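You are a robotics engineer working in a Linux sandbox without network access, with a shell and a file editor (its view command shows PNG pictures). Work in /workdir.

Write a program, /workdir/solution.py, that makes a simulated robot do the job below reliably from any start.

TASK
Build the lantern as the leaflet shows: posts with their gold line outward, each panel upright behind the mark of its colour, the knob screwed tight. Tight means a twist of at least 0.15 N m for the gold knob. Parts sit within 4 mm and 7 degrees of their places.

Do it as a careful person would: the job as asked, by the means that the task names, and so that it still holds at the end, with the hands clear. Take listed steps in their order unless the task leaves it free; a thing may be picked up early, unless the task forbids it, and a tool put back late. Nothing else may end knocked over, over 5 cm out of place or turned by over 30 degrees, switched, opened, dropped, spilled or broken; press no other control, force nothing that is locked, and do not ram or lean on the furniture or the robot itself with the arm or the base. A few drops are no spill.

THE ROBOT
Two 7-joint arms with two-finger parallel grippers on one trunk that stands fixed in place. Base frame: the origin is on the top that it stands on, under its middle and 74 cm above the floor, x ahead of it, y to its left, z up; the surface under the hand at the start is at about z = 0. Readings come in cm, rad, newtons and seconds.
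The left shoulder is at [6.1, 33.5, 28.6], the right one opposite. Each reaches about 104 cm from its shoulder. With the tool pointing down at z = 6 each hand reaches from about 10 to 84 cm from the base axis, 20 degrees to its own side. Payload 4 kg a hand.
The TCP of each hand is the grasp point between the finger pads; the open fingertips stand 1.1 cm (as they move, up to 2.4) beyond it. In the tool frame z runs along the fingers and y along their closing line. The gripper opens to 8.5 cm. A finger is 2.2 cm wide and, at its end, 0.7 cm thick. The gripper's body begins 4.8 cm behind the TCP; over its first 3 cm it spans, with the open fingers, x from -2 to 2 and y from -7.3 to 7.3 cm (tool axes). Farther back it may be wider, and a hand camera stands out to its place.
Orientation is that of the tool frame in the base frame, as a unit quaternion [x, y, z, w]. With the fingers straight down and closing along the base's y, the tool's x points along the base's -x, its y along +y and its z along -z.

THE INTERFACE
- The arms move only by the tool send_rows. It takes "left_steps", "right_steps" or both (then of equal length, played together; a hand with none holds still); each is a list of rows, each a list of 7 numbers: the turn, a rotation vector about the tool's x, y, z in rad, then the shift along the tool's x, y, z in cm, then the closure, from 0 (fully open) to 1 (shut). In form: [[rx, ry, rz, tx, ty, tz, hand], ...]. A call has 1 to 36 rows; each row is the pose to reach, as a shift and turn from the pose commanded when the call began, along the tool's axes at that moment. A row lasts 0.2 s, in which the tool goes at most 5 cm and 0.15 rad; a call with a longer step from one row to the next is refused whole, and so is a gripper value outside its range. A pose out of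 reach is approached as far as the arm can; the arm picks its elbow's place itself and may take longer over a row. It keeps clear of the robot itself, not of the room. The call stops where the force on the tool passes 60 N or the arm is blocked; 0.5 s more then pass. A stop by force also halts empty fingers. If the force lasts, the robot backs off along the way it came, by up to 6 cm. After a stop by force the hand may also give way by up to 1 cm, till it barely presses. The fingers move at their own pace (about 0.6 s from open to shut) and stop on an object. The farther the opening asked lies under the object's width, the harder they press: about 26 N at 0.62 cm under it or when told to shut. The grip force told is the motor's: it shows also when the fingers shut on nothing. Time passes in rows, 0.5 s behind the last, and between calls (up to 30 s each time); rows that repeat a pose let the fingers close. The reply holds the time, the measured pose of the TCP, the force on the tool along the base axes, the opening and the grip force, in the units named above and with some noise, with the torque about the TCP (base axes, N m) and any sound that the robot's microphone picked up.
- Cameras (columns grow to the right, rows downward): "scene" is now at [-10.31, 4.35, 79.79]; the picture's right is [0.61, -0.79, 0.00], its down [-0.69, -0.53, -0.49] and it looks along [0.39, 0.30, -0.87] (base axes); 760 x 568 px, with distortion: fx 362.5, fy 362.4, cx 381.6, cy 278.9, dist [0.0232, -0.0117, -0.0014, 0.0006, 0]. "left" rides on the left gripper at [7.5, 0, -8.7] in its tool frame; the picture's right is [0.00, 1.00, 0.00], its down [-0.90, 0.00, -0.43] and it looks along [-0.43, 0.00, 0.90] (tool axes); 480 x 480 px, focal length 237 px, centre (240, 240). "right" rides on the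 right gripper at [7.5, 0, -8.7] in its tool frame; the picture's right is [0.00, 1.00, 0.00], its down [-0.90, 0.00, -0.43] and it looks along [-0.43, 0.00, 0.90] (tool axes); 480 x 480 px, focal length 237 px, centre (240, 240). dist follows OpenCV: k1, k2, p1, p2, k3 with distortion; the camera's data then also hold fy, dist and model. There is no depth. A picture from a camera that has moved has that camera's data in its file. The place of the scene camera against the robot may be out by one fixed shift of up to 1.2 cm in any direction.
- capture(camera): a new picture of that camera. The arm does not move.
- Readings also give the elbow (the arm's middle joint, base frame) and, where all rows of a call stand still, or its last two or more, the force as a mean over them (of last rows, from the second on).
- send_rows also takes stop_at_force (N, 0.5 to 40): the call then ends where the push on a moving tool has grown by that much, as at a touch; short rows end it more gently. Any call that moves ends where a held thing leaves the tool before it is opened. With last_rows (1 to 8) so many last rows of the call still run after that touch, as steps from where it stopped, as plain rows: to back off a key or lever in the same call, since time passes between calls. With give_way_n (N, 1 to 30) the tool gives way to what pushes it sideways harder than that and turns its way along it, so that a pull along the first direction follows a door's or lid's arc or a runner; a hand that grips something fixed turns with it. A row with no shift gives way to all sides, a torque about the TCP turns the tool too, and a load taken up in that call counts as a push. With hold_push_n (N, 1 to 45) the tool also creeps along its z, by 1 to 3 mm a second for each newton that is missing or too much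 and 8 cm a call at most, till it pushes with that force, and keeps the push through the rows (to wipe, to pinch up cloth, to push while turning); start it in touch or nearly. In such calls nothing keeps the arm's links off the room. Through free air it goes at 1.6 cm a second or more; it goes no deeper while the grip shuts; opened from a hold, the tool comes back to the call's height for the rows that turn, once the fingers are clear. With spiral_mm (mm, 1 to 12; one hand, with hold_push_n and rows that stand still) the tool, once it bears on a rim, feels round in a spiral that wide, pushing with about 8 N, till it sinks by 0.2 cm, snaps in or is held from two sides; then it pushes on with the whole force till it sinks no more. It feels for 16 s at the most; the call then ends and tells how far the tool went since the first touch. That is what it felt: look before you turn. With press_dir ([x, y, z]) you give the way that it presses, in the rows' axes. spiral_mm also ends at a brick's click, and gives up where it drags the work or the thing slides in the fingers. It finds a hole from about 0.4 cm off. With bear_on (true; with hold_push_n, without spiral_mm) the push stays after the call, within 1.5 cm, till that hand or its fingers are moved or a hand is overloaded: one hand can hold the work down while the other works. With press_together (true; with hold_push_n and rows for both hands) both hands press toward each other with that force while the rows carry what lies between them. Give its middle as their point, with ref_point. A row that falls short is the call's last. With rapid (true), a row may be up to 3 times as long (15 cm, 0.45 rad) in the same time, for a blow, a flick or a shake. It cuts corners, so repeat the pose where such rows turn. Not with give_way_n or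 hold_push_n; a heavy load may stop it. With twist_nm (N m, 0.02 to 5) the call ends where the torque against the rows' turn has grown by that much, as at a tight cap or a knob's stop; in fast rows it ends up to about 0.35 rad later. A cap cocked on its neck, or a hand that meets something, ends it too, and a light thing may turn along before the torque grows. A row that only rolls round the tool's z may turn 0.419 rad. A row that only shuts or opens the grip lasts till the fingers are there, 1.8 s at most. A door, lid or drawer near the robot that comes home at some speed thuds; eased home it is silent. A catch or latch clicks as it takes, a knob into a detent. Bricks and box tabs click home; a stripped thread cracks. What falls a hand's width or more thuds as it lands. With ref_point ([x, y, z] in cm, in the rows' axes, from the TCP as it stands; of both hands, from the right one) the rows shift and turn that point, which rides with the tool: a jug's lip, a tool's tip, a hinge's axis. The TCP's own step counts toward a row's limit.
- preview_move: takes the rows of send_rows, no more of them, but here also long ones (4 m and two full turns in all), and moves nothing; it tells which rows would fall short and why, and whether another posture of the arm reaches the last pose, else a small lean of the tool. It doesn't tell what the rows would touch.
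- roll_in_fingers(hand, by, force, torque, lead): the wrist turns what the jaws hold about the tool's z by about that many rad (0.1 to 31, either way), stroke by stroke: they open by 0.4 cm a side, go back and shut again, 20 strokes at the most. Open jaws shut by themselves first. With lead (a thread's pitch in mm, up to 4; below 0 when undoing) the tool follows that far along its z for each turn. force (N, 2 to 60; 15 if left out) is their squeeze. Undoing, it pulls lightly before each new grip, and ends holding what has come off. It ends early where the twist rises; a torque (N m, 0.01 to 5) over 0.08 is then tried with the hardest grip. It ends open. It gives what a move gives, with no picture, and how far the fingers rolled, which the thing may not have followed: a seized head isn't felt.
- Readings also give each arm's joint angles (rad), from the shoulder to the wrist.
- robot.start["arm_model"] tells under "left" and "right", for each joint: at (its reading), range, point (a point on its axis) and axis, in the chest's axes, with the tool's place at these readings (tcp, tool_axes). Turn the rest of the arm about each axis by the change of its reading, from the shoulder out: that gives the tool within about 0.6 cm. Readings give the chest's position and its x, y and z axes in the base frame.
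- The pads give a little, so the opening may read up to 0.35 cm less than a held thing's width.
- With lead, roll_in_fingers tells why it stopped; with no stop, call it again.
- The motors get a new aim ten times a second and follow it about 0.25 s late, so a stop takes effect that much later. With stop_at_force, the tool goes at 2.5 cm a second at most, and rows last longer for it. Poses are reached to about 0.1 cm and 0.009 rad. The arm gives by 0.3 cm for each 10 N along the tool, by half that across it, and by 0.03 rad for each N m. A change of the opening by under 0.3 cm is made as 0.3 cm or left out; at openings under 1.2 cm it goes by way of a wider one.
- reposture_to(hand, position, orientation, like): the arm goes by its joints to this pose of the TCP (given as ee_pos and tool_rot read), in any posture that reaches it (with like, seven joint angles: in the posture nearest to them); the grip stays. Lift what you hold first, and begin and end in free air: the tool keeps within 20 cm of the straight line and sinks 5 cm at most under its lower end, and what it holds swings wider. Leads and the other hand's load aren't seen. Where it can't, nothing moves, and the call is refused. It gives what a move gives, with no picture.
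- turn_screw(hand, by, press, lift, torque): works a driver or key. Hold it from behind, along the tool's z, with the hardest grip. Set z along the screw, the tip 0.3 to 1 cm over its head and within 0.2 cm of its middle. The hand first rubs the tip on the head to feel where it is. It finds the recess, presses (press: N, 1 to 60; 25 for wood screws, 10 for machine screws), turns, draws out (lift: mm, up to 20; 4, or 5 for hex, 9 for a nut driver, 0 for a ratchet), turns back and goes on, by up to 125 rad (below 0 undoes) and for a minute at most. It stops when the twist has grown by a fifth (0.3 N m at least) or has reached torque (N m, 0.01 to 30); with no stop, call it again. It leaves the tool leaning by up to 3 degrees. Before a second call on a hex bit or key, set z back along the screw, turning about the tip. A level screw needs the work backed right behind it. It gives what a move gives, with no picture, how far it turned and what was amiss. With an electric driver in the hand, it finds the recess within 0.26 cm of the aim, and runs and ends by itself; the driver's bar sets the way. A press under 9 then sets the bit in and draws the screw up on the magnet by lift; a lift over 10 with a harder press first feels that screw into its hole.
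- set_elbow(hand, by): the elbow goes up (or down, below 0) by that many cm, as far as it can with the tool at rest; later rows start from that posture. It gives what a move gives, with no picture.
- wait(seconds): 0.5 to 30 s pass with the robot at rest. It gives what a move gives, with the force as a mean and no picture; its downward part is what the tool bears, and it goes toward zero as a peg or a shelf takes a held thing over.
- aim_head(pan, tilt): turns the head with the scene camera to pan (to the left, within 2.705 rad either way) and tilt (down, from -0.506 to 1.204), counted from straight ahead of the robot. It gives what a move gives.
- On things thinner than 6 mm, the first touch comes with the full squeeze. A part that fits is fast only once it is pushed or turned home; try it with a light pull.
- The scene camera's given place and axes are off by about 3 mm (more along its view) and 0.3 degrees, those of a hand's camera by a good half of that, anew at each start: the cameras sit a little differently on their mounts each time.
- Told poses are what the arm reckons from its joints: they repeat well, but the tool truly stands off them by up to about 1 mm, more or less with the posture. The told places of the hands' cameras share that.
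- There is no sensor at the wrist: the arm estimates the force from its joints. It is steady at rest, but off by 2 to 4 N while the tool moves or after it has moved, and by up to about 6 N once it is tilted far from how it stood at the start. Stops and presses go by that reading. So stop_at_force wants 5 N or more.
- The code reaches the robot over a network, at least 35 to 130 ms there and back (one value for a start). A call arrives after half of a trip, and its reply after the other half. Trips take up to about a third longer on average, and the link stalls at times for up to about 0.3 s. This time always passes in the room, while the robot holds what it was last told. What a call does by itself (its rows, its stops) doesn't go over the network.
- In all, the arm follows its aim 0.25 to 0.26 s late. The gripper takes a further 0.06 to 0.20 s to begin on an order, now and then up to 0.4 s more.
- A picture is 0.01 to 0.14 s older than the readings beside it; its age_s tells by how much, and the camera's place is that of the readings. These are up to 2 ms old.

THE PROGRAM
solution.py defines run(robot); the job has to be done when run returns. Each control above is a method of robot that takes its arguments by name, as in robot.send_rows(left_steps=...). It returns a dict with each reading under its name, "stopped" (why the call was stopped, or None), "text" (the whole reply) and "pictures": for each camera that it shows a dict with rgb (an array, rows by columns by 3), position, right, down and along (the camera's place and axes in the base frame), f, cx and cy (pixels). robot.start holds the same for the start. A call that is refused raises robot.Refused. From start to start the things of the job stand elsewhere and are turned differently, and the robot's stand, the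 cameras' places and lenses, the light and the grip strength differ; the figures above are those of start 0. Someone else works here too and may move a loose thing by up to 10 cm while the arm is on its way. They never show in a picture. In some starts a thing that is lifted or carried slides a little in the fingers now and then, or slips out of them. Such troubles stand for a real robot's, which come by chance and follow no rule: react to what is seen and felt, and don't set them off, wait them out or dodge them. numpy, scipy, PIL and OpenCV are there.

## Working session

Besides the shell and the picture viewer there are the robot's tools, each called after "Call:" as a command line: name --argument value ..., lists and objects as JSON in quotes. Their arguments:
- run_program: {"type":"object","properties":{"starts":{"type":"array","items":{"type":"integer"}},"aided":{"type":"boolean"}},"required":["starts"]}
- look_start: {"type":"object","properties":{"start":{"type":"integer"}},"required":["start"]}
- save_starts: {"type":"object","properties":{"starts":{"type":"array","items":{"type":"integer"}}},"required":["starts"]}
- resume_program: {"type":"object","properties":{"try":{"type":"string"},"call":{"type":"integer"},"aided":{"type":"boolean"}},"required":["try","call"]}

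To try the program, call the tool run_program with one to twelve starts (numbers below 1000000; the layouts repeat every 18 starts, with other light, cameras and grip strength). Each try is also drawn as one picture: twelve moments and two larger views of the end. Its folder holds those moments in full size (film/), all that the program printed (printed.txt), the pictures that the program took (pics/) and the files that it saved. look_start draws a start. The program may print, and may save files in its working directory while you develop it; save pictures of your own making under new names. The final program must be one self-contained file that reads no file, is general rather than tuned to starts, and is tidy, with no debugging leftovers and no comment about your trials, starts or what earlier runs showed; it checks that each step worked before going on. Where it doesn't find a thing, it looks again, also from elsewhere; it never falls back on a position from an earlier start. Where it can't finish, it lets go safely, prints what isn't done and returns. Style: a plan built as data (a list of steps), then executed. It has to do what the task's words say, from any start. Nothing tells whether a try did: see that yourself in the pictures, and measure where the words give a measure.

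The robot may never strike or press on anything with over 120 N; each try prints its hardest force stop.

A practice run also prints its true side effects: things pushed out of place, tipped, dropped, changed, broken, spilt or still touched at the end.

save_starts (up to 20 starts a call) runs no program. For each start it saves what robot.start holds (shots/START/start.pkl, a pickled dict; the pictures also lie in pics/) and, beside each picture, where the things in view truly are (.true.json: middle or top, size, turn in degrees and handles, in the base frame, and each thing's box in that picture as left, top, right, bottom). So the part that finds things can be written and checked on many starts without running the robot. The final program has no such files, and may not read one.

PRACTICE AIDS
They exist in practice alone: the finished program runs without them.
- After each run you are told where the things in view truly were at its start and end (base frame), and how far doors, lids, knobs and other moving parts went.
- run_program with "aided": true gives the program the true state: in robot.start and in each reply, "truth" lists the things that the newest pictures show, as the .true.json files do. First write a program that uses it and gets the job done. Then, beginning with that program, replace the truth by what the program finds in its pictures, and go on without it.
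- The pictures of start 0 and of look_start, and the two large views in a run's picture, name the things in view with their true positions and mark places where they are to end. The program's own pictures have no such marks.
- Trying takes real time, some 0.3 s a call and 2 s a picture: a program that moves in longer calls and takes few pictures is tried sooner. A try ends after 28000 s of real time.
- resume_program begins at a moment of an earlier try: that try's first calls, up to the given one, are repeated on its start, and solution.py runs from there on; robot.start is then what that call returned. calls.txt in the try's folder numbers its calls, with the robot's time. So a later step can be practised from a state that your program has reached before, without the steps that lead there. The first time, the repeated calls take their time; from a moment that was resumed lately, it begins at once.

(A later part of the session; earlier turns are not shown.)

```bash
cd /workdir/src; cat e_plan.py
```

```text
# ---------------------------------------------------------------- planning grips and paths

Handling = namedtuple("Handling", "width opening rise yaws leans spots rolls lying", defaults=[(0,), False])
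Grasp = namedtuple("Grasp", "pose cost")
Move = namedtuple("Move", "cost part goal handling grasp pick_angles place_angles")


def post_spots(*heights):
    return tuple((-0.1, height, depth) for depth in (0.65, 0.3, 0.05) for height in heights)


def panel_spots(depth, *heights):
    return tuple((0, height, depth) for height in heights)


# Per kind: its width in the fingers, their opening beforehand, how high it is lifted straight up, the ways
# the fingers may close and lean in degrees, and spots (sideways, lowest finger corner, fingertip overhang).
LEANS = (0, 10, -10, 18, -18, 25, -25, 32, -32, 40, -40)
HANDLING = {
    "lamp": Handling(3.85, 5.8, 5.0, range(0, 360, 20), (0, 20, -20, 36, 40, -56, -62), ((0, 0.35, 1.0),)),
    "post": Handling(1.55, 3.0, 15.5, (90, 270), LEANS, ((-0.16, 9.7, 1.0), (-0.16, 10.4, 1.0))),
    "panel": Handling(6.2, 7.2, 12.5, (90, 270), LEANS, ((0, 8.5, 1.0),)),
    "crown": Handling(3.45, 5.5, 4.0, range(0, 360, 60), (0, 12, -12, 24, -24, -36, -46, -55, -62), ((0, 1.05, 0.8),)),
    "roof": Handling(2.9, 5.0, 4.0, range(0, 360, 30), (0, 12, -12, -24, -36), ((0, 3.42, 0.7),)),
    "knob": Handling(2.75, 4.6, 5.0, range(0, 360, 30), (0,), ((0, 0.4, 0.45),)),
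}
# Grips that serve only to put a part somewhere else. For a lying part a spot is that of the pads'
# deepest corner: sideways, along the part's axis, and beyond that axis.
SLANTS, SQUARE = (45, -45, 35, -35, 55, -55, 65, -65), (90, -90, 70, -70, 110, -110, 122, -122, 45, -45, 135, -135)
BITES = (0.8, 0.35, 0.07)
FACE_GRIPS = [Handling(0.4, 1.8, 13.0, (0, 180), (lean, -lean), ((0, along, -1.2),), lying=True)
              for lean, along in ((0, 9.0), (25, 9.0), (45, 8.6), (62, 7.5), (90, 5.4), (118, 3.3), (135, 2.2), (160, 1.8))]
REGRIPS = {
    "foot": [Handling(0.6, 3.0, 1.5, range(0, 360, 30), (0, -15, 15, -30, 30), ((0, 15.5, 1.0),))],
    "lamp": [Handling(3.85, 5.2, 3.0, range(0, 360, 15), (*LEANS, -48, -56, -62), ((0, 1.3, 1.0),)),
             Handling(3.1, 4.1, 3.0, range(0, 360, 5), (0, *range(-16, -32, -2)), tuple(product([0], [3.1], (2.0, 2.6, 1.4))),
                      (0, 5, -5, 10, -10, 16, -16))],
    "post": [Handling(1.85, 3.4, 6.0, range(0, 360, 10), SLANTS, post_spots(9.0, 7.0, 11.0, 5.0), lying=True)],
    "panel": [Handling(6.2, 7.2, 12.5, (90, 270), (*SLANTS, *LEANS), ((0, 8.5, 1.0),)),
              *(Handling(6.2, 7.2, 6.0, (90, 270), SLANTS, panel_spots(depth, 8.5, 6.5), lying=True) for depth in BITES),
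              *FACE_GRIPS[:4]],
    "crown": [HANDLING["crown"]],
    "roof": [HANDLING["roof"]],
    "knob": [Handling(2.75, 4.6, 4.0, range(0, 360, 18), (20, -20, 45, -45), ((0, 0.22, 0.45),))],
}
# Grips that serve only to lay a fallen part down in a better way.
FLAT_GRIPS = {
    "lamp": [Handling(3.85, 5.2, 4.0, range(0, 360, 15), SQUARE, ((0, 1.4, 1.0),), lying=True),
             Handling(4.8, 5.9, 4.0, range(0, 360, 9), (0,), ((0, 1.7, 0.7),), (90, -90))],
    "post": [Handling(1.85, 3.4, 6.0, range(0, 360, 10), SQUARE, post_spots(6.8, 9.6, 4.0, 11.4, 2.3), lying=True)],
    "panel": [*(Handling(6.2, 7.2, 6.0, (90, 270), SQUARE, panel_spots(depth, 5.4, 7.5, 3.3, 9.3, 1.5), lying=True)
                for depth in BITES), *FACE_GRIPS[4:]],
    "knob": [Handling(2.75, 4.2, 4.0, range(0, 360, 9), SQUARE, ((0, 0.8, 0.9), (0, 0.8, 0.5)), lying=True),
             Handling(3.3, 4.4, 4.0, range(0, 360, 9), (0,), ((0, 1.25, 0.4),), (90, -90))],
}
# For pushing with shut fingers, yaws count from the way of the push, and a spot is given in shares of the part's size.
PUSHING = Handling(0, 0, 0, (0, 90, 180, 270, 30, 60, 120, 150, 210, 240, 300, 330), (0, 20, -20, 35, -35, 50, -50),
                   tuple(product((0, 0.2, -0.2, 0.38, -0.38), (0, 0.55, 0.85), [0])))
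BACK_OFF = 7.0
NEEDED = np.array([0.12] * 2 + [0.3] * 6 + [0.4, 0.6, 0.6, 0.6, 0.8, 0.8])


@lru_cache(None)
def grasps(handling):
    """The tool's poses on a part, in the part's own frame."""
    found = []
    for yaw, lean, roll, spot in product(handling.yaws, handling.leans, handling.rolls, handling.spots):
        (side, along, depth), slant, tip = spot, lean * DEG, fingertip(handling.width)
        if handling.lying:
            pose = (shift(side, 0, along) @ spin(Z, yaw * DEG) @ shift(depth * np.sign(lean)) @ pointing_down(0, slant)
                    @ shift(1.1 * np.sign(lean * (90 - abs(lean))), 0, -tip))
        else:
            pose = (shift(side, 0, along + depth * np.cos(slant) + 1.1 * abs(np.sin(slant))) @ pointing_down(yaw * DEG, slant)
                    @ spin(X, roll * DEG) @ shift(z=depth - tip))
        found.append(Grasp(pose, ((abs(lean) - handling.leans[0]) / 25) ** 2 + abs(roll) / 5 + 0.4 * handling.spots.index(spot)))
    return found


class Space:
    """The room that the things and the robot's own parts leave for the arm."""

    def __init__(self, chain, fixed, things):
        self.chain = chain
        self.points = np.concatenate([fixed] + [moved(thing.pose, thing.shape.skin) for thing in things])
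        self.tall = self.points[self.points[:, 2] > 10][::3]

    def gaps(self, pose, solid, extra=np.zeros((0, 3))):
        """The room round each piece of a solid, up to 4 cm."""
        near = self.points[norm(self.points - moved(pose, solid.middle), axis=1) < solid.radius + 4]
        local = moved(inv(pose), np.r_[near, extra])
        local = local[((local > solid.low - 4) & (local < solid.high + 4)).all(1)]
        above_table = np.minimum.reduceat(moved(pose, solid.corners)[:, 2], solid.first_corners)
        return np.minimum(solid.distances(local).min(0, initial=4), above_table)

    def room(self, angles, width, load=None):
        """The least room round the hand, and round the forearm and the load."""
        pose, joints, _ = self.chain.forward(angles)
        upper_arm = tube(joints[1], joints[3], 5.5)
        forearm = np.linspace(joints[3], joints[5], 7)[1:]
        tall = self.tall[norm(self.tall - forearm[3], axis=1) < 25]
        rest = min(norm(tall[:, None] - forearm, axis=2).min(initial=10), forearm[:, 2].min()) - 5
        if load:
            rest = min(rest, self.gaps(pose @ load.pose, load.part.shape.solid, upper_arm).min())
        return self.gaps(pose, hand(width), upper_arm).min(), rest

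    def strain(self, angles):
        """How awkward a posture is: near the joints' ends, twisted, or with a straight wrist."""
        spare = np.minimum(angles - self.chain.low, self.chain.high - angles)
        return (3 * (ramp(spare, 0.45, 0.1) ** 2).sum() + 3 * ramp(abs(angles[5]), 0.45, 0.1)
                + abs(angles[2]) + ramp(abs(angles[4]), 1.2, 2.5))

    def follow(self, stops):
        """Cost and best posture at the first of some (pose, opening) stops, for going on to all the others."""
        options = []
        for swivel in (0, 0.4, -0.4, 0.8, -0.8, 1.2, -1.2):
            for first in self.chain.postures(stops[0][0], swivel):
                postures = [self.chain.reach(pose, first) for pose, _ in stops]
                if all(angles is not None for angles in postures):
                    options.append((max(map(self.strain, postures)) + abs(np.array(postures) - first).max(), postures))
            if options and min(cost for cost, _ in options) < abs(swivel) + 0.6:
                break
        crowding = 0
        for pose, width in stops if options else ():
            ratio = self.gaps(pose, hand(width)) / NEEDED
            if ratio.min() < 1:
                return np.inf, None
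            crowding = max(crowding, 2 * (ramp(ratio, 3, 1) ** 2).sum())
        for cost, postures in sorted(options, key=lambda option: option[0]):
            rooms = [self.room(self.chain.exact(stops[i][0], postures[i]), stops[i][1]) for i in (0, -1)]
            if (np.array(rooms) > (0.05, 1)).all():
                return cost + crowding, postures[0]
        return np.inf, None

    def access(self, pose, handling, rise):
        """Cost and posture for coming to a pose with open fingers and for lifting the part from there."""
        if pose[2, 2] > -0.3 or abs(pose[2, 1]) > 0.52:
            return np.inf, None
        return self.follow([(pose @ shift(z=-back), handling.opening) for back in (0, 2.5, BACK_OFF)]
                           + [(shift(z=up) @ pose, handling.width) for up in (0, rise / 3, rise)])

    def route(self, start, goal, width, load):
        """Postures that lead clear of everything from one posture to another, by a short and low way."""
        def room(angles):
            return min(self.room(angles, width, load))

        def exits(angles, swings):
            pose = self.chain.forward(angles)[0]
            out = pose[:2, 3] - self.chain.base
            ways = [shift(*(out * (radius / norm(out) - 1)), up)
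                    for up, radius in product((0, 4, 10, 18, 28), (norm(out), norm(out) / 2 + 22, 40, 29))]
            found = [q for q in (self.chain.reach(way @ pose, angles) for way in ways[1:]) if q is not None]
            return [q for q in (q + np.eye(7)[0] * swing for q, swing in product(found, swings)) if room(q) > 1.5]

        ends = [(self.chain.forward(angles)[0][:3, 3], room(angles)) for angles in (start, goal)]

        @lru_cache(None)
        def clear(a, b, margin):
            count = int(abs(np.subtract(a, b)) @ (60, 60, 30, 45, 25, 30, 10) / 2.5) + 2
            for angles in np.random.default_rng(0).permutation(np.linspace(a, b, count)):
                place = self.chain.forward(angles)[0][:3, 3]
                if room(angles) < min(margin, *(min(0.7 * gap, gap - 0.1) + 0.1 * norm(place - end) for end, gap in ends)):
                    return False
            return True

        def wander(margin):
            """A winding way, from two trees of postures that grow at random till they meet."""
            rng, trees = np.random.default_rng(0), ([[tuple(start)]], [[tuple(goal)]])
            for k in range(1500):
                aim = np.clip(start + (goal - start) * rng.random() + rng.normal(size=7) * 0.6, self.chain.low + 0.1, self.chain.high - 0.1)
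                paths = []
                for tree, reach in ((trees[k % 2], 0.4), (trees[1 - k % 2], 1.5)):
                    path = tree[norm([path[-1] for path in tree] - aim, axis=1).argmin()]
                    aim = path[-1] + (aim - path[-1]) * min(1, reach / norm(aim - path[-1]))
                    if not clear(path[-1], tuple(aim), margin):
                        break
                    paths.append(path + [tuple(aim)])
                    tree.append(paths[-1])
                if len(paths) == 2 and np.allclose(paths[0][-1], aim):
                    return paths[0][1:] + paths[1][1:-1]
            return []

        for swings, margin in (((), 3), ((0,), 3), ((0, 0.25, -0.25), 1.8), (None, 1.8)):
            nodes = np.array([start, goal, *(wander(margin) if swings is None else exits(start, swings) + exits(goal, swings))])
            lengths = norm(nodes[:, None, :4] - nodes[:, :4], axis=2) + 0.15
            while (before := dijkstra(lengths, indices=0, return_predecessors=True)[1])[1] >= 0:
                path = [1]
                while path[0]:
                    path.insert(0, before[path[0]])
                blocked = next(((i, j) for i, j in zip(path, path[1:]) if not clear(tuple(nodes[i]), tuple(nodes[j]), margin)), None)
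                if not blocked:
                    return list(nodes[path[1:]])
                lengths[blocked] = 0
        raise NoWay("there is no clear way for the arm")


def choose_moves(parts, places, handling, drop, space_without, variety):
    """A move for each part such that all get one of the places, the easiest first.

    Each place is a list of equally good poses; the part comes down to it from drop above.
    A variety above 0 shuffles the liking for the grips, so that a new try differs from the last.
    """
    spaces, goals, known = [space_without(part) for part in parts], np.array(places), {}

    def access(index, pose, rise):
        key = index, rise, (pose.round(2) + 0.0).tobytes()
        if key not in known:
            known[key] = spaces[index].access(pose, handling, rise)
        return known[key]

    options = [grasp for grasp in grasps(handling)
               if len(parts) > 1 or access(0, parts[0].pose @ grasp.pose, handling.rise)[1] is not None]
    likings = np.array([grasp.cost for grasp in options]) + variety * np.random.default_rng(variety).random(len(options))
    base = likings + np.array([norm(goals[..., :2, 3] - part.place[:2], axis=-1) / 15 for part in parts])[..., None]
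    picks, puts = np.zeros((len(parts), len(options))), np.zeros((*goals.shape[:2], len(options)))
    moves, settled = [], not options
    while not settled:
        total = (picks[:, None, None] + puts + base).reshape(len(parts), len(places), -1)
        moves, settled = [], True
        for i, j in zip(*linear_sum_assignment(np.minimum(total.min(2), 1e3))):
            if np.isinf(total[i, j].min()):
                continue
            variant, k = divmod(total[i, j].argmin(), len(options))
            picks[i, k], pick = access(i, parts[i].pose @ options[k].pose, handling.rise)
            if pick is not None:
                puts[j, variant, k], place = access(0, goals[j, variant] @ options[k].pose, drop)
            cost = picks[i, k] + puts[j, variant, k] + base[i, j, variant, k]
            if cost < total[i, j].min() + 0.5:
                moves.append(Move(cost, parts[i], goals[j, variant], handling, options[k].pose, pick, place))
            else:
                settled = False
    return sorted(moves, key=lambda move: move.cost)


def pushes(part, way, space_with, space_without):
    """Moves in which the shut fingers come down behind a part and push it along a way."""
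    skin, pads, ahead = moved(part.pose, part.shape.skin), Solid(hand(0).pieces[:2]), way / norm(way)
    backs = np.arange(0, part.shape.solid.radius + 4, 0.2)
    for (side, share, _), yaw, lean in product(PUSHING.spots, PUSHING.yaws, PUSHING.leans):
        tip = shift(*part.middle[:2]) @ spin(Z, np.arctan2(way[1], way[0]))
        tip = tip @ shift(0, side * np.ptp(skin @ np.cross(Z, ahead)), max(0.15, share * skin[:, 2].max()) + 1.1 * abs(np.sin(lean * DEG)))
        pose = tip @ pointing_down(yaw * DEG, lean * DEG) @ shift(z=-fingertip(0))
        swept = moved(inv(pose), (skin + backs[:, None, None] * ahead).reshape(-1, 3))
        gaps = pads.distances(swept).reshape(len(backs), -1).min(1)
        if gaps.min() < 0:
            start = shift(*-ahead * (backs[gaps < 0.35].max() + 0.2)) @ pose
            cost, angles = space_with.follow([(start @ shift(z=-back), 0) for back in (0, 2.5, BACK_OFF)])
            along = [shift(*step) @ start for step in np.linspace(0, way, int(norm(way)))]
            if angles is not None and space_without.follow([(stop, 0) for stop in along + [along[-1] @ shift(z=-BACK_OFF)]])[1] is not None:
                yield Move(cost, part, shift(*way) @ part.pose, PUSHING, inv(part.pose) @ start, angles, None)
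```

```bash
cd /workdir/src; cat f_room.py
```

```text
# ---------------------------------------------------------------- moving about and looking

KINDS = ["leaflet", "roof", "foot", "crown", "post rack", "carton", "panel rack", "lamp", "knob"]
BYSTANDERS, SMALL = ["column", "mast", "leaflet", "carton"], ["lamp", "knob"]
CONTENTS = {"post rack": ("post", POST_SLOTS), "panel rack": ("panel", PANEL_SLOTS)}

# Views from high up: bearing from the arm's base in degrees, distance, lean in degrees.
FIRST_VIEWS = [(100, 30, 0), (65, 30, 0), (55, 36, 30), (25, 36, 30), (20, 30, 0), (-25, 30, 0), (-70, 24, 0)]
FURTHER_VIEWS = [(bearing, distance, 20) for distance in (66, 50) for bearing in (55, 40, 25, 70, 10, 90, -15)]
GLANCES = np.array(list(product((0, 6, -6, 15, -15), (0, 6, -6, 15, -15), (0, 5))))
# How far a pose may be off along and about its axes.
ON_TABLE, NEARLY, ANYHOW = (0.5, 0.5, 0, 0, 0, 0.05), (0.12, 0.12, 0.3, 0.02, 0.02, 0.03), (0.5, 0.5, 0.5, 0.06, 0.06, 0.06)
MOUNT_PLAY = (0.2, 0.2, 0.2, 0.004, 0.004, 0.004)


class Observer:
    """Knows where the things are, and takes the hand and its camera round among them."""

    def __init__(self, robot):
        self.robot = robot
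        self.arm, self.idle = Arm(robot, "left"), Arm(robot, "right")
        self.chain = self.arm.chain
        self.mount = np.zeros(6)
        self.things, self.lost, self.overview, self.marks = [], [], [], []
        self.load = self.foot_pose = None

    def all(self, kind):
        return [thing for thing in self.things if thing.kind == kind]

    def the(self, kind):
        return self.all(kind)[0]

    def standing(self, but=()):
        """The things that are not in the hand."""
        return [thing for thing in self.things if thing not in but and not (self.load and thing in self.load.part.group)]

    def space(self, without=None):
        """The room left by the things, the wall behind the leaflet and the other arm."""
        pose, joints, _ = self.idle.chain.forward(self.idle.angles)
        fixed = [tube(pose[:3, 3], joints[5], 10)]
        for leaflet in self.all("leaflet"):
            fixed.append(moved(leaflet.pose, np.array(list(product([-12], range(-60, 61, 3), range(0, 70, 3))))))
        return Space(self.chain, np.concatenate(fixed), self.standing(without.group if without else ()))

    def travel(self, pose, angles=None):
        """Takes the hand to a pose in free air, round everything known."""
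        space = self.space()
        angles = space.follow([(pose, self.arm.opening)])[1] if angles is None else angles
        if angles is None:
            raise NoWay("a place is out of the arm's reach")
        at = self.arm.angles
        route = space.route(at, self.chain.exact(pose, angles), self.arm.opening, self.load)
        for stop in route:
            for between in np.linspace(at, stop, int(abs(stop - at)[:6].max()) + 2)[1:-1]:
                self.arm.swing(between)
            self.arm.swing(stop, pose if stop is route[-1] else None)
            at = stop

    def picture(self, of_load=False):
        """A picture from here; a held part is masked out unless it is what is looked at."""
        picture = Picture(self.robot.capture(camera="left")["pictures"]["left"], self.arm.pose, self.arm.opening, self.mount)
        if self.load and not of_load:
            self.load.part.move_to(self.arm.pose @ self.load.pose)
            picture.free = picture.without([self.load.part], margin=4)
        return picture

    def view(self, poses):
        """A picture from the first of some poses that the arm can get to, as a list of one or none."""
        for pose in poses:
            with suppress(NoWay):
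                self.travel(pose)
                return [self.picture()]
        return []

    def high_view(self, bearing, distance, lean):
        place = shift(*self.chain.base, 42 if distance < 45 else 34) @ spin(Z, bearing * DEG) @ shift(distance)
        return self.view([place @ pointing_down(0, lean * DEG) @ spin(Z, 0.5)])

    def side_view(self, place, side, height, offset=0):
        """A picture of a place from above, with the camera toward one side of it."""
        out = place[:2] - self.chain.base
        ahead = np.r_[out / norm(out), 0]
        return self.view(shift(*(place[:2] + out * (np.clip(norm(out), *span) / norm(out) - 1)), height + up)
                         @ spin(np.cross(ahead, Z), lean * DEG) @ spin(Z, side + turn) @ shift(offset) @ pointing_down(np.pi, 0)
                         for span, lean in (((24, 64), 0), ((32, 72), 20), ((40, 55), 0))
                         for up in (0, 6) for turn in (0, 0.45, -0.45))

    def glances(self, worth, count, of_load=False):
        """A picture from here, and from those free places near by where an imagined picture is worth the most."""
        space, start, near, here = self.space(), self.arm.aim, self.arm.angles, self.picture(of_load)
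        least = min(1.5, 0.8 * min(space.room(near, self.arm.opening, self.load)))

        def free(way):
            for step in np.linspace(way, 0, int(norm(way)), endpoint=False):
                pose = shift(*step) @ start
                angles = self.chain.reach(pose, near)
                if angles is None or min(space.room(self.chain.exact(pose, angles), self.arm.opening, self.load)) < least:
                    return False
            return True

        ways = []
        for way in sorted(GLANCES, key=lambda way: -worth(here.imagined(shift(*way) @ start)) * np.exp(-norm(way) / 15)):
            if len(ways) < count and all(norm(way - other) > 5.5 for other in ways) and free(way):
                ways.append(way)
        pictures = [here]
        for way in filter(np.any, ways):
            self.arm.go(shift(*way) @ start)
            pictures.append(self.picture(of_load))
            self.arm.go(start)
        return pictures

    def close_views(self, things):
        return self.glances(lambda picture: len(visible_edges(picture, things, self.standing())[0]), 2)

    def load_view(self):
        """A picture of the held part with the bare table behind it, as if taken from here."""
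        points = np.concatenate([moved(self.load.pose, self.load.part.shape.skin[::3]) + way for way in (X, -X, Y, -Y)])

        def bare(picture):
            eye = picture.pose[:3, 3]
            rays = moved(inv(picture.eye), points) @ picture.pose[:3, :3].T
            behind = eye + rays * eye[2] / np.maximum(-rays[:, 2:], 1)
            return picture.shows(behind, self.standing()).mean() ** 3

        return self.glances(bare, 1, of_load=True)[-1].imagined(self.arm.pose)

    def views_round(self, place, height, offset):
        return [picture for side in (0.4, 2.0, 3.5, 5.1) for picture in self.side_view(place, side, height, offset)]

    def find(self, thing, pictures, middle, radius, fallen=False):
        """Searches for a thing round a place, by its colours and then its edges; tells whether it was found."""
        others, tried = self.standing(thing.group), []

        def edges():
            return fit(thing, pictures, others + thing.group, 2 * np.array(ANYHOW if fallen else ON_TABLE), shift(*thing.middle),
                       reaches=(10, 8, 6, 4, 2) if thing.kind in (*BYSTANDERS, "panel") else (6, 4, 3, 2, 1.5), members=[thing])

        for score, pose in (search_fallen if fallen else search)(thing, pictures, others, middle, radius):
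            if score > (0.04 if fallen else 0.35) and len(tried) < 6 and all(norm((pose - other)[:3]) > 1.5 for *_, other in tried):
                thing.move_to(pose)
                tried.append((score, edges(), thing.pose))
        score, share, pose = max(tried, key=lambda one: one[0] + one[1], default=(0, 0, thing.pose))
        thing.move_to(pose)
        if tried and len(thing.shape.rests) > 1 and not fallen:
            sides = turns(shift(*moved(pose, thing.shape.bulk)[:2]), 12)
            share = best_fit(thing, [pose] + [side @ rest for side in sides for rest in thing.shape.rests], edges)
        return score + share > (0.5 if fallen else 0.7 if thing.kind in BYSTANDERS else 1.05)

    def locate(self, thing, pictures):
        """Fits a thing that rests somewhere to pictures; unless it fits very well, searches round about as well."""
        firm = [member for member in thing.group if member is thing or member.kind != "panel"]

        def merit():
            share = fit(thing, pictures, self.standing(), ON_TABLE, shift(*thing.middle), members=firm)
            return share * (agreement(firm, pictures, self.standing()) > 0)

        before = thing.pose
        if merit() < 0.8:
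            best_fit(thing, [thing.pose] + ([thing.pose] if self.find(thing, pictures, thing.place, 13) else []), merit)
            nudges = [shift(*way[:3, 0]) for way in turns(spin(Z, heading(thing.pose)), 4)]
            if best_fit(thing, [thing.pose] + [nudge @ thing.pose for nudge in nudges], merit) < 0.4:
                thing.move_to(before)
                raise Trouble(f"the {thing.kind} is not where it was")

    def evidence(self, part, pictures):
        """Fits a part that is nearly where it is believed to be; tells how well its edges and colours bear that out."""
        around = self.standing(part.group) + part.group
        share = fit(part, pictures, around, NEARLY, shift(*part.middle), reaches=(4, 3, 2, 1.5), members=[part])
        return share + agreement([part], pictures, around) / 2

    def fit_in_rack(self, part, pictures):
        """Measures how a part stands or leans in its slot; gives the share of its edges seen."""
        leans, play = ((0, 0.05, -0.05), (0.2, 0.05, 0, 0.03, 0, 0.005)) if part.kind == "panel" else ((0,), (0.2, 0.2, 0, 0, 0, 0.02))
        return best_fit(part, [part.pose @ spin(X, lean) for lean in leans],
                        lambda: fit(part, pictures, self.things, play, reaches=(4, 3, 2, 1.5)))

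    def print_match(self, part, pictures):
        """How well a post's gold line or a panel's picture is seen where the part's pose has it."""
        others, found = self.standing([part]), []
        for picture in pictures:
            eye = moved(inv(part.pose), picture.pose[:3, 3])
            if part.kind == "post" and eye[0] > 0.15 * norm(eye):
                strips = moved(part.pose, np.array([[(0.6, y, z) for y in np.linspace(-0.3, 0.3, 9)] for z in np.arange(4, 11, 0.5)]))
                strips = strips[picture.shows(strips[:, 4], others)]
                found += list((picture.sample(picture.pixels(strips)) @ (0, 1, -1)).max(1) / 100) if len(strips) else []
            if part.kind == "panel":
                sign, spots = PANEL_PRINTS[part.colour]
                spots = moved(part.pose, np.array([(x * np.sign(eye[1]), 0.2 * np.sign(eye[1]), z) for x, z in spots]))
                spots = spots[picture.shows(spots, others)]
                found += list(sign * self.colour_at(spots, [picture], []) @ (1, -1, 0) + (sign < 0)) if len(spots) else []
        return np.median(found or [0.25])

    def tell_apart(self, part, poses, pictures, play):
        """Finds which of some poses of a part agrees best with its edges and its print; gives the share of edges seen."""
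        def edges():
            return fit(part, pictures, self.standing([part]) + [part], play, part.pose @ shift(*part.shape.solid.middle), reaches=(3, 2, 1.5))

        best_fit(part, poses, lambda: edges() + self.print_match(part, pictures))
        return edges()

    def examine(self, part):
        """Measures a part that may lie any way from close by; tells whether it is there."""
        pictures = self.views_round(part.middle, part.middle[2] + 17, 4)
        fit(part, pictures, self.standing([part]) + [part], ANYHOW, shift(*part.middle), reaches=(8, 5, 3, 2))
        poses = [part.pose @ change for change in part.shape.likenesses]
        share = self.tell_apart(part, poses + [part.shape.laid_flat(pose) for pose in poses], pictures, ANYHOW)
        part.settle()
        return share > (0.55 if part.kind == "panel" else 0.4) and agreement([part], pictures, self.standing([part]) + [part]) > 0

    def colour_at(self, points, pictures, around):
        """The logarithms of red, green and blue at those points that the pictures show."""
        shown = [(picture, points[picture.shows(points, around)]) for picture in pictures]
        colours = [picture.sample(picture.pixels(some[:, None]))[:, 0] for picture, some in shown if len(some)]
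        if not colours:
            raise Trouble("a colour can't be seen")
        return np.log(np.concatenate(colours) + 4)

    def red_or_cream(self, patches, pictures):
        """Sorts six patches of points into three red and three cream ones."""
        reds = np.array([np.median(self.colour_at(patch, pictures, self.standing()) @ (1, -1, 0)) for patch in patches])
        if np.diff(np.sort(reds)).argmax() != 2:
            raise Trouble("red and cream can't be told apart")
        return ["red" if red > np.median(reds) else "cream" for red in reds]

    def look_again(self):
        """Checks from high up that each thing is still where it was, and looks for the lost parts."""
        self.arm.grip(OPEN)
        self.overview = [picture for view in FIRST_VIEWS for picture in self.high_view(*view)]
        for thing in self.standing():
            if not thing.holder and thing.kind not in BYSTANDERS:
                with suppress(Trouble):
                    self.locate(thing, self.overview)
        while self.lost:
            self.find_lost()

    def lose(self, part, likely):
        """Notes that a part is no longer known to be anywhere, with the (pose, holder) pairs where it may be."""
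        part.put_on(None)
        for thing in part.group:
            self.things.remove(thing)
        part.haunts += [(holder, inv(holder.pose) @ pose if holder else pose) for pose, holder in likely]
        self.lost.append(part)

    def find_lost(self):
        """Looks for the part lost last: in its haunts, then round where it was last seen, then everywhere."""
        part = self.lost[-1]
        last, pictures = part.pose, self.views_round(part.middle, 30, 7)
        likely = [(holder.pose @ pose if holder else pose, holder) for holder, pose in part.haunts]
        leans = [np.eye(4)] + [spin(axis, lean) for axis in (X, Y) for lean in (0.1, -0.1, 0.2, -0.2) if part.kind in ("post", "panel")]

        def sightings():
            yield pictures, 22
            pictures.extend(self.views_round(last[:3, 3], 24, 20))
            yield pictures, 22
            yield pictures + self.overview, 60
            yield pictures + [picture for view in FURTHER_VIEWS for picture in self.high_view(*view)], 60

        if not (best_fit(part, [pose @ lean for lean in leans for pose, _ in likely], lambda: self.evidence(part, pictures)) > 0.75
                or any(self.find(part, some, last[:3, 3], radius, fallen) and (not fallen or self.examine(part))
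                       for some, radius in sightings() for fallen in (False, True))):
            part.move_to(last)
            raise Trouble(f"the {part.kind} is lost")
        self.things += self.lost.pop().group
        part.settle()
        for pose, holder in likely:
            if part.is_near(pose):
                part.move_to(pose)
                part.put_on(holder)

    # ---- steps

    def park_idle_arm(self):
        """Draws the right hand up and back, out of the left arm's way."""
        pose = shift(z=36 - self.idle.aim[2, 3]) @ self.idle.aim
        self.idle.go(pose)
        out = pose[:2, 3] - self.idle.chain.base
        self.idle.go(shift(*(out * (20 / norm(out) - 1))) @ pose)

    def survey(self):
        """Finds every thing, going to further views while one is missing."""
        self.arm.go(shift(z=max(0, 38 - self.arm.aim[2, 3])) @ self.arm.aim)
        self.arm.grip(OPEN)
        self.things = [Thing("column", shift(*self.chain.base)), Thing("mast", np.eye(4))]
        self.overview = [picture for view in FIRST_VIEWS for picture in self.high_view(*view)]
        for view in [*FURTHER_VIEWS, None]:
            for kind in KINDS:
                if not self.all(kind):
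                    thing = Thing(kind, np.eye(4))
                    content, slots = CONTENTS.get(kind, (None, []))
                    for slot in slots:
                        Thing(content, slot, thing)
                    areas = [(foot.place, 35) for foot in self.all("foot") if kind in SMALL] + [(self.chain.base + (35, 10), 68)]
                    if any(self.find(thing, self.overview, *area) for area in areas):
                        self.things += thing.group
            missing = [kind for kind in KINDS if kind not in BYSTANDERS and not self.all(kind)]
            if not missing:
                return
            self.overview += self.high_view(*view) if view else []
        raise Trouble("not found: " + ", ".join(missing))

    def read_foot(self):
        """Corrects the camera's mount from views all round the foot, and reads the marks' colours."""
        foot = self.the("foot")
        out = foot.place[:2] - self.chain.base
        pictures = [picture for side, height in ((2.4, 27), (0.8, 27), (-0.8, 27), (-2.4, 27), (-2.4, 36), (0.8, 36))
                    for picture in self.side_view(foot.place, np.arctan2(out[1], out[0]) + side, height)]
        if len(pictures) < 3:
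            raise Trouble("the foot can't be seen from enough sides")
        self.locate(foot, pictures)
        fit(foot, pictures, self.things, ON_TABLE, mount_play=MOUNT_PLAY)
        self.foot_pose = foot.pose
        mark = np.array([(7.24, y, FOOT_TOP) for y in (-1, 0, 1)])
        self.marks = self.red_or_cream([moved(foot.pose @ side, mark) for side in SIDES], pictures)

    def both_sides(self, rack, across):
        """Measures a rack in pictures from two opposite sides."""
        pictures = [picture for side in (across, across + np.pi)
                    for picture in self.side_view(rack.place, heading(rack.pose) + side, 24, offset=4)]
        self.locate(rack, pictures)
        return pictures

    def read_posts(self):
        """Finds the side of each post that bears the gold line."""
        rack = self.the("post rack")
        pictures = self.both_sides(rack, 0)
        for post in rack.load:
            self.tell_apart(post, turns(post.pose, 2), pictures, (0.1, 0.1, 0, 0, 0, 0.02))

    def read_panels(self):
        """Tells the red panels from the cream ones."""
        rack = self.the("panel rack")
        pictures = self.both_sides(rack, np.pi / 2)
        for panel in rack.load:
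            self.fit_in_rack(panel, pictures)
        faces = np.array(list(product((-2.2, -1.8, 1.8, 2.2), (-0.3, 0.3), range(3, 10))))
        colours = self.red_or_cream([moved(panel.pose, faces) for panel in rack.load], pictures + self.overview)
        for panel, colour in zip(rack.load, colours):
            panel.colour = colour
```

```bash
cd /workdir/src; head -c 29000 g_build.py
```

```text
# ---------------------------------------------------------------- handling the parts

Load = namedtuple("Load", "part pose move home holder")
Fitting = namedtuple("Fitting", "kind colour seats descent")
# Heights above the place where a part is let go: from where it comes down, where it meets the rim if it
# misses, and below which it finds the rest of its way alone; fall is how far it then still has to slide.
Descent = namedtuple("Descent", "drop entry free fall", defaults=[0])

ON_TO_TOP, INTO_RACK = Descent(3, 0, 0.7), Descent(12.5, 1.6, 0.8)
POKES = [(0, 0)] + [(r * np.cos(a), r * np.sin(a)) for r, n in ((0.1, 4), (0.2, 8), (0.33, 10), (0.48, 12))
                    for a in np.arange(n) * 2 * np.pi / n]
LEANING = 0.3
IN_HAND = (0.3, 0.05, 0.5, 0.005, 0.04, 0.02)
THREAD_PITCH_MM, SNUG_NM, TIGHT_NM, LAST_TURN = 1.0, 0.12, 0.2, 0.7


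class Builder(Observer):
    """Takes the parts to their places."""

    def __init__(self, robot):
        super().__init__(robot)
        self.way_out = None
        self.variety = 0
        self.grid = np.array(list(product(range(-90, 91, 2), range(-90, 91, 2), [0]))) + np.r_[self.chain.base, 0]

    def moves(self, parts, places, handling, drop):
        return choose_moves(parts, places, handling, drop, self.space, self.variety) if parts and all(places) else []

    # ---- taking up

    def look_at(self, part):
        """Measures a part that is about to be gripped."""
        pictures, bearer = self.close_views([part]), part.holder or part
        try:
            self.locate(bearer, pictures)
        except Trouble:
            self.lose(bearer, [(bearer.pose, None)])
            raise
        slot = part.pose
        if part.holder and part.holder.kind in CONTENTS and self.fit_in_rack(part, pictures) < 0.4:
            self.lose(part, [(slot, part.holder)])
            raise Trouble(f"the {part.kind} is not in its slot")

    def approach(self, move):
        """Brings the open fingers round a part; gives up if it is no longer where the grip was planned for."""
        part, planned = move.part, move.part.pose
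        ready = planned @ move.grasp @ shift(z=-BACK_OFF)
        self.travel(ready, self.chain.reach(ready, move.pick_angles))
        self.arm.grip(move.handling.opening)
        self.look_at(part)
        if part.shape.repeat == 0 and tilt(part.pose) < 0.1:
            part.move_to(shift(*part.place) @ spin(Z, heading(planned)))
        change = unscrew(inv(planned) @ part.pose)
        if norm(change[:3]) > 0.8 or norm(change[3:]) > 0.1:
            return False
        self.way_out = ready[:3, 3]
        self.arm.go(part.pose @ move.grasp, step=1.0, stop_at_force=15)
        return True

    def pinch(self, move):
        self.arm.grip(0)
        width = move.handling.width
        if not max(width - 0.8, width / 2) < self.arm.width < width + 0.3:
            self.arm.grip(move.handling.opening)
            raise Trouble(f"the fingers did not close on the {move.part.kind} as expected")

    def take(self, move, drop):
        """Grips a part, lifts it and brings it over its goal."""
        part = move.part
        self.pinch(move)
        along_pads = unscrew(inv(self.arm.pose) @ part.pose @ move.grasp) * (1, 0, 1, 0, 1, 0)
        held = screw(along_pads) @ inv(move.grasp)
        if move.handling.lying:
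            across = moved(held, part.shape.solid.corners)[:, 1]
            held = shift(y=-(across.min() + across.max()) / 2) @ held
        self.load = Load(part, held, move, part.pose, part.holder)
        self.arm.held = self.arm.width
        part.put_on(None)
        part.haunts.clear()
        self.way_out = self.arm.aim[:3, 3] + move.handling.rise * Z
        up = part.pose[:3, 2] if tilt(part.pose) < LEANING else Z
        self.arm.go(shift(*up * min(2.5, move.handling.rise / 2)) @ self.arm.aim, step=0.7)
        self.back_out()
        above = shift(z=drop) @ move.goal @ move.grasp
        self.travel(above, self.chain.reach(above, move.place_angles))

    def back_out(self):
        """Leaves a tight place by the way that the hand came."""
        place, self.way_out = self.way_out, None
        if place is not None:
            self.arm.go_to(place)

    # ---- setting down

    def measure_load(self):
        """Corrects where the held part sits in the fingers; a change as small as the picture's blur is half believed."""
        part, picture, tool = self.load.part, self.load_view(), self.arm.pose
        before = tool @ self.load.pose

        def merit():
            return fit(part, [picture], [part], IN_HAND, tool, reaches=(5, 3, 2, 1.5))

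        slides = [shift(z=-slide) @ before for slide in np.arange(0, 2.9, 0.4)]
        if best_fit(part, slides[:3], merit, favour=0.1) < 0.42:
            swings = [tool @ spin(Y, swing * DEG) @ self.load.pose for swing in range(-40, 41, 3)]
            best_fit(part, [part.pose] + slides[3:] + swings, merit, favour=0.2)
        change = unscrew(inv(before) @ part.pose)
        part.move_to(before @ screw(change * (0.5 + 0.5 * ramp(norm(change[:3]), 0.15, 0.4))))
        self.load = self.load._replace(pose=inv(tool) @ part.pose)

    def lower(self, goal, descent):
        """Brings the held part straight down to its place, feeling for the way in where it catches."""
        self.way_out = self.arm.aim[:3, 3]
        reached = deepest = descent.entry + 0.2
        middle, poke = np.zeros(2), 0
        while poke < len(POKES):
            if reached > descent.entry - 1.5:
                self.arm.go_to(self.way_out)
                self.measure_load()
                reached = max(reached, descent.entry + 0.2)
            line = shift(*(middle + POKES[poke])) @ goal @ inv(self.load.pose)
            if (norm(unscrew(inv(line) @ self.arm.aim)[3:]) > 0.12
                    and self.space().access(line, self.load.move.handling, descent.drop)[1] is None):
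                raise Trouble(f"the {self.load.part.kind} has turned in the fingers")
            self.arm.go(shift(z=reached + 0.6) @ line)
            self.arm.line(shift(z=0 if descent.fall else -0.8) @ line, step=0.1, stop_at_force=7)
            reached = (self.arm.pose @ self.load.pose)[2, 3] - goal[2, 3]
            if reached < descent.free:
                return
            self.arm.go(shift(z=reached + 0.6) @ line)
            if -0.45 < reached - descent.entry < 1:
                self.load = self.load._replace(pose=inv(line) @ shift(z=descent.entry - reached) @ line @ self.load.pose)
                reached = descent.entry
            if reached < deepest - 0.5:
                middle, poke, deepest = middle + POKES[poke], 0, reached
            poke += 1
        raise Trouble(f"the {self.load.part.kind} does not go into its place")

    def hand_over(self, goal, holder):
        """Notes that the held part now stands at its goal."""
        load, self.load, self.arm.held = self.load, None, 0
        load.part.move_to(goal)
        load.part.put_on(holder)
        self.way_out = (self.arm.aim @ shift(z=-BACK_OFF))[:3, 3]

    def let_go(self, goal, holder=None):
        """Opens the fingers, at first so little that a tall part can come to rest between them."""
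        openings = self.arm.width + 0.5, self.load.move.handling.opening
        self.hand_over(goal, holder)
        for opening in openings:
            self.arm.grip(opening)
        self.back_out()

    def check_seated(self, part):
        """Measures a part that has been let go against its seat."""
        pictures = self.close_views([part])
        self.locate(part.holder, pictures)
        seat = part.pose
        evidence = self.evidence(part, pictures)
        miss = unscrew(inv(seat) @ part.pose)
        part.move_to(seat)
        if evidence < 0.45 or norm(miss[:3]) > 0.4 or norm(miss[3:]) > 7 * DEG:
            self.lose(part, [(seat, part.holder)])
            raise Trouble(f"the {part.kind} does not sit in its place")

    # ---- moving a part to where it can be gripped well

    def rooms(self, part, rest, places):
        """How much bare table there would be round each point of a part, its resting pose shifted to each of some places."""
        bare = cKDTree(moved(part.pose, part.shape.skin) * (1, 1, 0)).query(self.grid)[0] < 3
        for picture in self.overview:
            v, u, seen = picture.cells(self.grid, picture.free)
            bare |= seen & (picture.maps[v, u, 0] > 0.5)
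        taken = cKDTree(np.r_[self.grid[~bare], self.space(part).points * (1, 1, 0)])
        return taken.query(thinned(moved(rest, part.shape.skin) * (1, 1, 0), 1) + places[:, None])[0]

    def bare_spots(self, part, rest, span, count):
        """A resting pose of a part shifted to places on the bare table, the roomiest and nearest first."""
        distances = norm(self.grid[:, :2] - self.chain.base, axis=1)
        grid = self.grid[(distances >= span[0]) & (distances <= span[1])]
        rooms = self.rooms(part, rest, grid).min(1)
        costs = np.where(rooms > 1.5, norm(grid - part.middle, axis=1) / 5 - np.minimum(rooms, 12), np.inf)
        spots = []
        for i in np.argsort(costs):
            if len(spots) < count and costs[i] < costs.min() + 1 + self.variety and all(norm(grid[i] - spot) > 5 for spot in spots):
                spots.append(grid[i])
        return [shift(*spot) @ rest for spot in spots]

    def stands(self, part, span):
        """Where a part may be stood for a new grip, as (places, holder, descent); each try starts with another."""
        stands = []
        if part.kind != "panel":
            spots = self.bare_spots(part, spin(Z, heading(part.pose)), span, 4)
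            stands.append(([turns(spot, 1 if part.kind == "foot" else 12) for spot in spots], None, ON_TO_TOP))
        for rack in self.all(part.kind + " rack"):
            slots = [rack.pose @ slot for slot in CONTENTS[rack.kind][1]]
            free = [slot for slot in slots if all(norm(slot[:3, 3] - other.place) > 2 for other in self.all(part.kind))]
            stands.append(([[pose] for slot in free for pose in turns(slot, 4 if part.kind == "post" else 2)], rack, INTO_RACK))
        return stands[::-1] if self.variety % 2 else stands

    def beds(self, part):
        """Poses in which a part may be laid for a new grip; a panel goes on a long edge, or juts out from the post rack."""
        if part.kind not in FLAT_GRIPS or tilt(part.pose) < LEANING:
            return []
        poses, beds = [shift(*-part.middle[:2]) @ part.pose], []
        if part.kind == "panel":
            poses = turns(spin(Y, np.pi / 2) @ shift(z=-PANEL_HEIGHT / 2), 2)
            flat = shift(-1.8, 0, POST_RACK[2] + 0.2) @ poses[0] @ spin(Z, np.pi / 2)
            beds = [bed for k, side in enumerate(turns(self.the("post rack").pose, 4))
                    for bed in turns(side @ shift(POST_RACK[k % 2] / 2) @ flat, 2)]
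        rests = [side @ part.shape.laid_flat(pose, on_side=True) for pose in poses for side in turns(np.eye(4), 8)]
        return beds + [bed for rest in rests for bed in self.bare_spots(part, rest, (34, 62), 2)]

    def regrip(self, part, onward, span):
        """The first of one or two moves after which onward finds a move for the part; with holder and descent."""
        def first(goals, handlings, holder, descent):
            found = (self.moves([part], [goals], handling, descent.drop) for handling in handlings)
            return next(((moves[0], holder, descent) for moves in found if moves), None)

        def leads_on(pose, test):
            before, part.pose = part.pose, pose
            found, part.pose = test(), before
            return found

        def stand_up():
            return next(filter(None, (first(goals, REGRIPS[part.kind], *rest) for goals, *rest in stands)), None)

        stands = [([pose for place in places if leads_on(place[0], onward) for pose in place], *rest)
                  for places, *rest in self.stands(part, span)]
        if plan := stand_up():
            return plan
        for test in (onward, stand_up):
            if beds := [bed for bed in self.beds(part) if leads_on(bed, test)]:
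                if plan := first(beds, REGRIPS[part.kind] + FLAT_GRIPS[part.kind], None, ON_TO_TOP):
                    return plan
        return None

    def set_aside(self, part, onward, span=(32, 55)):
        """Brings a part one move nearer to where it can be gripped well; tells whether there is such a move."""
        for _ in range(3):
            if not (plan := self.regrip(part, onward, span)):
                return False
            move, holder, descent = plan
            if self.approach(move):
                self.take(move, descent.drop)
                self.lower(move.goal, descent)
                self.let_go(move.goal, holder)
                if part.kind != "post" and (holder or part.kind != "panel"):
                    self.look_at(part)
                elif not self.examine(part):
                    self.lose(part, [(move.goal, holder)])
                    raise Trouble(f"the {part.kind} did not stay where it was put")
                return True
        raise Trouble(f"the {part.kind} keeps moving")

    def plan_push(self, part):
        """A move that pushes a part over the table to where it can be gripped, or None."""
        ways = np.array([side[:3, 0] * length for side in turns(np.eye(4), 24) for length in (3, 5, 8, 11)])
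        rooms, space, flat = self.rooms(part, part.pose, ways), self.space(part), part.shape.laid_flat(part.pose)

        def helps(way):
            gaps = [part.gaps(self.things, shift(*step[:2], 0.4) @ part.pose).min() for step in np.linspace(0, way, 15)]
            return min(gaps) > min(gaps[0], 0.3) - 0.3 and any(
                space.access(shift(*way) @ flat @ grasp.pose, handling, handling.rise)[1] is not None
                for handling in REGRIPS[part.kind] + FLAT_GRIPS.get(part.kind, []) for grasp in grasps(handling))

        order = np.argsort(norm(ways, axis=1) / 3 - np.minimum(rooms.min(1), 5) - np.minimum(rooms, 5).mean(1))
        good = (ways[i] for i in order if np.median(rooms[i]) > 1.5 and helps(ways[i]))
        return next((move for way in good for move in pushes(part, way, self.space(), space)), None)

    def push_out(self, part):
        """Pushes a part that is too near something to be gripped; tells whether there is a way to."""
        if part.holder or not (move := self.plan_push(part)):
            return False
        self.arm.grip(0)
        if self.approach(move):
            self.arm.line(move.goal @ move.grasp, step=0.2, stop_at_force=10)
            part.move_to(self.arm.pose @ inv(move.grasp))
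            self.way_out = (self.arm.aim @ shift(z=-BACK_OFF))[:3, 3]
            self.back_out()
            self.lose(part, [])
            self.find_lost()
        return True

    def bring(self, fitting):
        """Takes the next part of a kind, a stray one first, down into a free seat; gives the seat's pose."""
        foot, descent = self.the("foot"), fitting.descent
        parts = [part for part in self.all(fitting.kind) if part.holder is not foot and part.colour == fitting.colour]
        taken = [inv(foot.pose) @ part.pose for part in foot.load if part.kind == fitting.kind]
        seats = [poses for poses, mark in zip(fitting.seats, self.marks)
                 if fitting.colour in (None, mark) and all(norm((poses[0] - pose)[:3, 3]) > 2 for pose in taken)]

        def moves_for(*some):
            places = [[shift(z=descent.fall) @ foot.pose @ pose for pose in poses] for poses in seats]
            return self.moves(some, places, HANDLING[fitting.kind], descent.drop)

        for _ in range(7):
            for some in ([part for part in parts if not part.holder], [part for part in parts if part.holder]):
                if (moves := moves_for(*some)) or any(self.set_aside(part, partial(moves_for, part)) for part in some):
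                    break
            else:
                if any(map(self.push_out, parts)):
                    continue
                self.lose(parts[0], [(parts[0].pose, parts[0].holder)])
                raise Trouble(f"no grip takes the {fitting.kind} off its place")
            if moves and self.approach(moves[0]):
                goal = inv(foot.pose) @ moves[0].goal
                self.take(moves[0], descent.drop)
                if self.foot_has_moved():
                    self.travel(shift(z=descent.drop) @ foot.pose @ goal @ moves[0].grasp)
                    self.foot_has_moved()
                self.lower(foot.pose @ goal, descent)
                return shift(z=-descent.fall) @ foot.pose @ goal
        raise Trouble(f"the {fitting.kind} can't be taken up")

    def foot_has_moved(self):
        """Looks past the held part at the foot; as that hides much, a small change is only partly believed."""
        foot = self.the("foot")
        self.locate(foot, self.close_views([foot]))
        change = unscrew(inv(self.foot_pose) @ foot.pose)
        clear = norm(change[:3]) > 0.35 or norm(change[3:]) > 0.05
        self.foot_pose = self.foot_pose @ screw(change * (1 if clear else 0.2))
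        foot.move_to(self.foot_pose)
        return clear

    # ---- the knob

    def roll(self, knob, by, torque):
        """Rolls the knob down its thread; tells whether it has met that torque."""
        met = self.arm.call("roll_in_fingers", None, hand=self.arm.side, by=by, force=15, lead=THREAD_PITCH_MM, torque=torque)
        self.arm.closure = 1 - self.arm.opening / OPEN
        sunk = self.arm.reply["fingers rolled"] / (2 * np.pi) * THREAD_PITCH_MM / 10
        knob.move_to(shift(z=max(KNOB_SEAT - knob.place[2], -sunk)) @ knob.pose)
        return met

    def turn_home(self, move):
        """Gives the knob its last turn, bearing down on it so that the lantern stays put."""
        self.arm.grip(move.handling.opening)
        if self.arm.angles[6] > 0:
            self.arm.go(self.arm.aim @ spin(Z, -1.5))
        self.pinch(move)
        self.arm.rows([self.arm.aim @ spin(Z, LAST_TURN * part) for part in ramp(np.arange(24), 5, 20)], hold_push_n=9)
        self.arm.grip(move.handling.opening)

    # ---- getting over troubles

    def put_back(self):
        """Takes the held part back to where it came from."""
        load = self.load
        self.back_out()
        above = shift(z=load.move.handling.rise) @ load.home @ load.move.grasp
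        self.travel(above, self.chain.reach(above, load.move.pick_angles))
        self.lower(load.home, INTO_RACK if load.holder else ON_TO_TOP)
        self.let_go(load.home, load.holder)

    def set_down(self):
        """Lowers the held part gently on to whatever is under it and opens the fingers."""
        height = moved(self.arm.aim @ self.load.pose, self.load.part.shape.solid.corners)[:, 2].min()
        self.way_out = self.arm.aim[:3, 3]
        self.arm.line(shift(z=-height) @ self.arm.aim, step=0.3, stop_at_force=7)
        self.arm.grip(self.load.move.handling.opening)

    def free_hand(self):
        """Gets the hand high up with nothing in it."""
        for way in (self.put_back, self.set_down):
            if self.arm.held:
                with suppress(Trouble):
                    way()
        if self.load:
            load, self.load = self.load, None
            load.part.move_to(self.arm.pose @ load.pose)
            foot = self.the("foot")
            seats = [foot.pose @ poses[0] for fitting in FITTINGS if fitting.kind == load.part.kind for poses in fitting.seats]
            under = [shift(z=seat[2, 3] - load.move.goal[2, 3]) @ load.move.goal for seat in seats
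                     if norm((seat - load.move.goal)[:2, 3]) < 0.5]
            self.lose(load.part, [(load.home, load.holder)] + [(seat, foot) for seat in under])
        self.back_out()
        with suppress(Trouble):
            self.withdraw()

    def recover(self):
        self.variety += 1
        self.free_hand()
        if self.things:
            self.look_again()

    # ---- steps

    def position_foot(self):
        """Moves the foot by its rod if it stands too near the arm or too far from it to build on."""
        foot = self.the("foot")
        if not 25 < norm(foot.place[:2] - self.chain.base) < 62:
            self.look_again()
            if not self.set_aside(foot, lambda: True, (27, 60)):
                raise NoWay("there is no room for the foot")
            self.read_foot()

    def assemble(self, fitting, number=1):
        """Sees to it that so many parts of a kind sit in their seats."""
        foot = self.the("foot")
        while sum(part.kind == fitting.kind and part.colour == fitting.colour for part in foot.load) < number:
            seat = self.bring(fitting)
            part = self.load.part
            self.let_go(seat, foot)
            self.check_seated(part)

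    def screw_knob(self, fitting):
        """Starts the knob on the rod's thread, runs it down, turns it tight and tries that it holds."""
        foot, knob = self.the("foot"), self.the("knob")
        if knob.holder is foot:
            moves = self.moves([knob], [[knob.pose]], HANDLING["knob"], 1)
            if not (moves and self.approach(moves[0])):
                raise Trouble("the knob can't be reached")
            move = moves[0]
        else:
            seat = self.bring(fitting)
            move = self.load.move
            self.hand_over(seat, foot)
        if not any(self.roll(knob, 4 * np.pi, SNUG_NM) for _ in range(6)):
            self.back_out()
            self.check_seated(knob)
            raise Trouble("the knob turns without getting tight")
        for _ in range(3):
            self.turn_home(move)
            if tight := self.roll(knob, 0.3, TIGHT_NM):
                break
        self.back_out()
        knob.move_to(foot.pose @ shift(z=KNOB_SEAT))
        self.check_seated(knob)
        if not tight:
            raise Trouble("the knob is not tight yet")

    def withdraw(self):
        self.arm.go(shift(z=max(0, 34 - self.arm.aim[2, 3])) @ self.arm.aim)


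# ---------------------------------------------------------------- the plan

# Seats are in the foot's frame. A panel is let go while the fingers at its edges are still above the posts.
LAMP = Fitting("lamp", None, [turns(shift(z=FOOT_TOP), 18)], Descent(20, ROD_TOP - FOOT_TOP, 1.5))
POST = Fitting("post", None, [[corner @ shift(z=FOOT_TOP - TENON)] for corner in CORNERS], Descent(5, TENON, 0.7))
RED_PANEL = Fitting("panel", "red", [turns(side @ shift(6.235, 0, FOOT_TOP) @ spin(Z, np.pi / 2), 2) for side in SIDES],
                    Descent(10, 8.2, 3.0, 4.0))
CREAM_PANEL = RED_PANEL._replace(colour="cream")
CROWN = Fitting("crown", None, [turns(shift(z=CROWN_SEAT), 6)], Descent(9.5, ROD_TOP - CROWN_SEAT, 0.4))
ROOF = Fitting("roof", None, [turns(shift(z=ROOF_SEAT), 6)], Descent(7.5, ROD_TOP - ROOF_SEAT, 0.6))
KNOB = Fitting("knob", None, [turns(shift(z=ROD_TOP), 12)], ON_TO_TOP)
FITTINGS = [LAMP, POST, RED_PANEL, CROWN, ROOF, KNOB]

Step = namedtuple("Step", "name action arguments", defaults=[()])
PLAN = [
    Step("park the right arm", Builder.park_idle_arm),
    Step("find the parts", Builder.survey),
    Step("read the foot's marks", Builder.read_foot),
    Step("read the posts' gold lines", Builder.read_posts),
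    Step("read the panels' colours", Builder.read_panels),
    Step("put the lamp over the rod", Builder.assemble, [LAMP]),
    Step("have the foot within easy reach", Builder.position_foot),
    *(Step(f"set post {n}", Builder.assemble, [POST, n]) for n in range(1, 7)),
    *(Step(f"slide in red panel {n}", Builder.assemble, [RED_PANEL, n]) for n in range(1, 4)),
    *(Step(f"slide in cream panel {n}", Builder.assemble, [CREAM_PANEL, n]) for n in range(1, 4)),
    Step("put on the crown", Builder.assemble, [CROWN]),
    Step("put on the roof", Builder.assemble, [ROOF]),
    Step("screw the knob tight", Builder.screw_knob, [KNOB]),
    Step("take the hand clear", Builder.withdraw),
]
TRIES = 9


def carry_out(builder, step):
    """Does one step, getting over its troubles; tells whether it worked."""
    for attempt in range(TRIES):
        try:
            if attempt:
                builder.recover()
            step.action(builder, *step.arguments)
            builder.variety = 0
            return True
        except Trouble as trouble:
            print(f"{step.name}: {trouble}")
    return False


def run(robot):
    builder = Builder(robot)
    for index, step in enumerate(PLAN):
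        if not carry_out(builder, step):
            with suppress(Trouble):
                builder.free_hand()
            print("Not done:", "; ".join(rest.name for rest in PLAN[index:]))
            return
    print("The lantern is built.")
```

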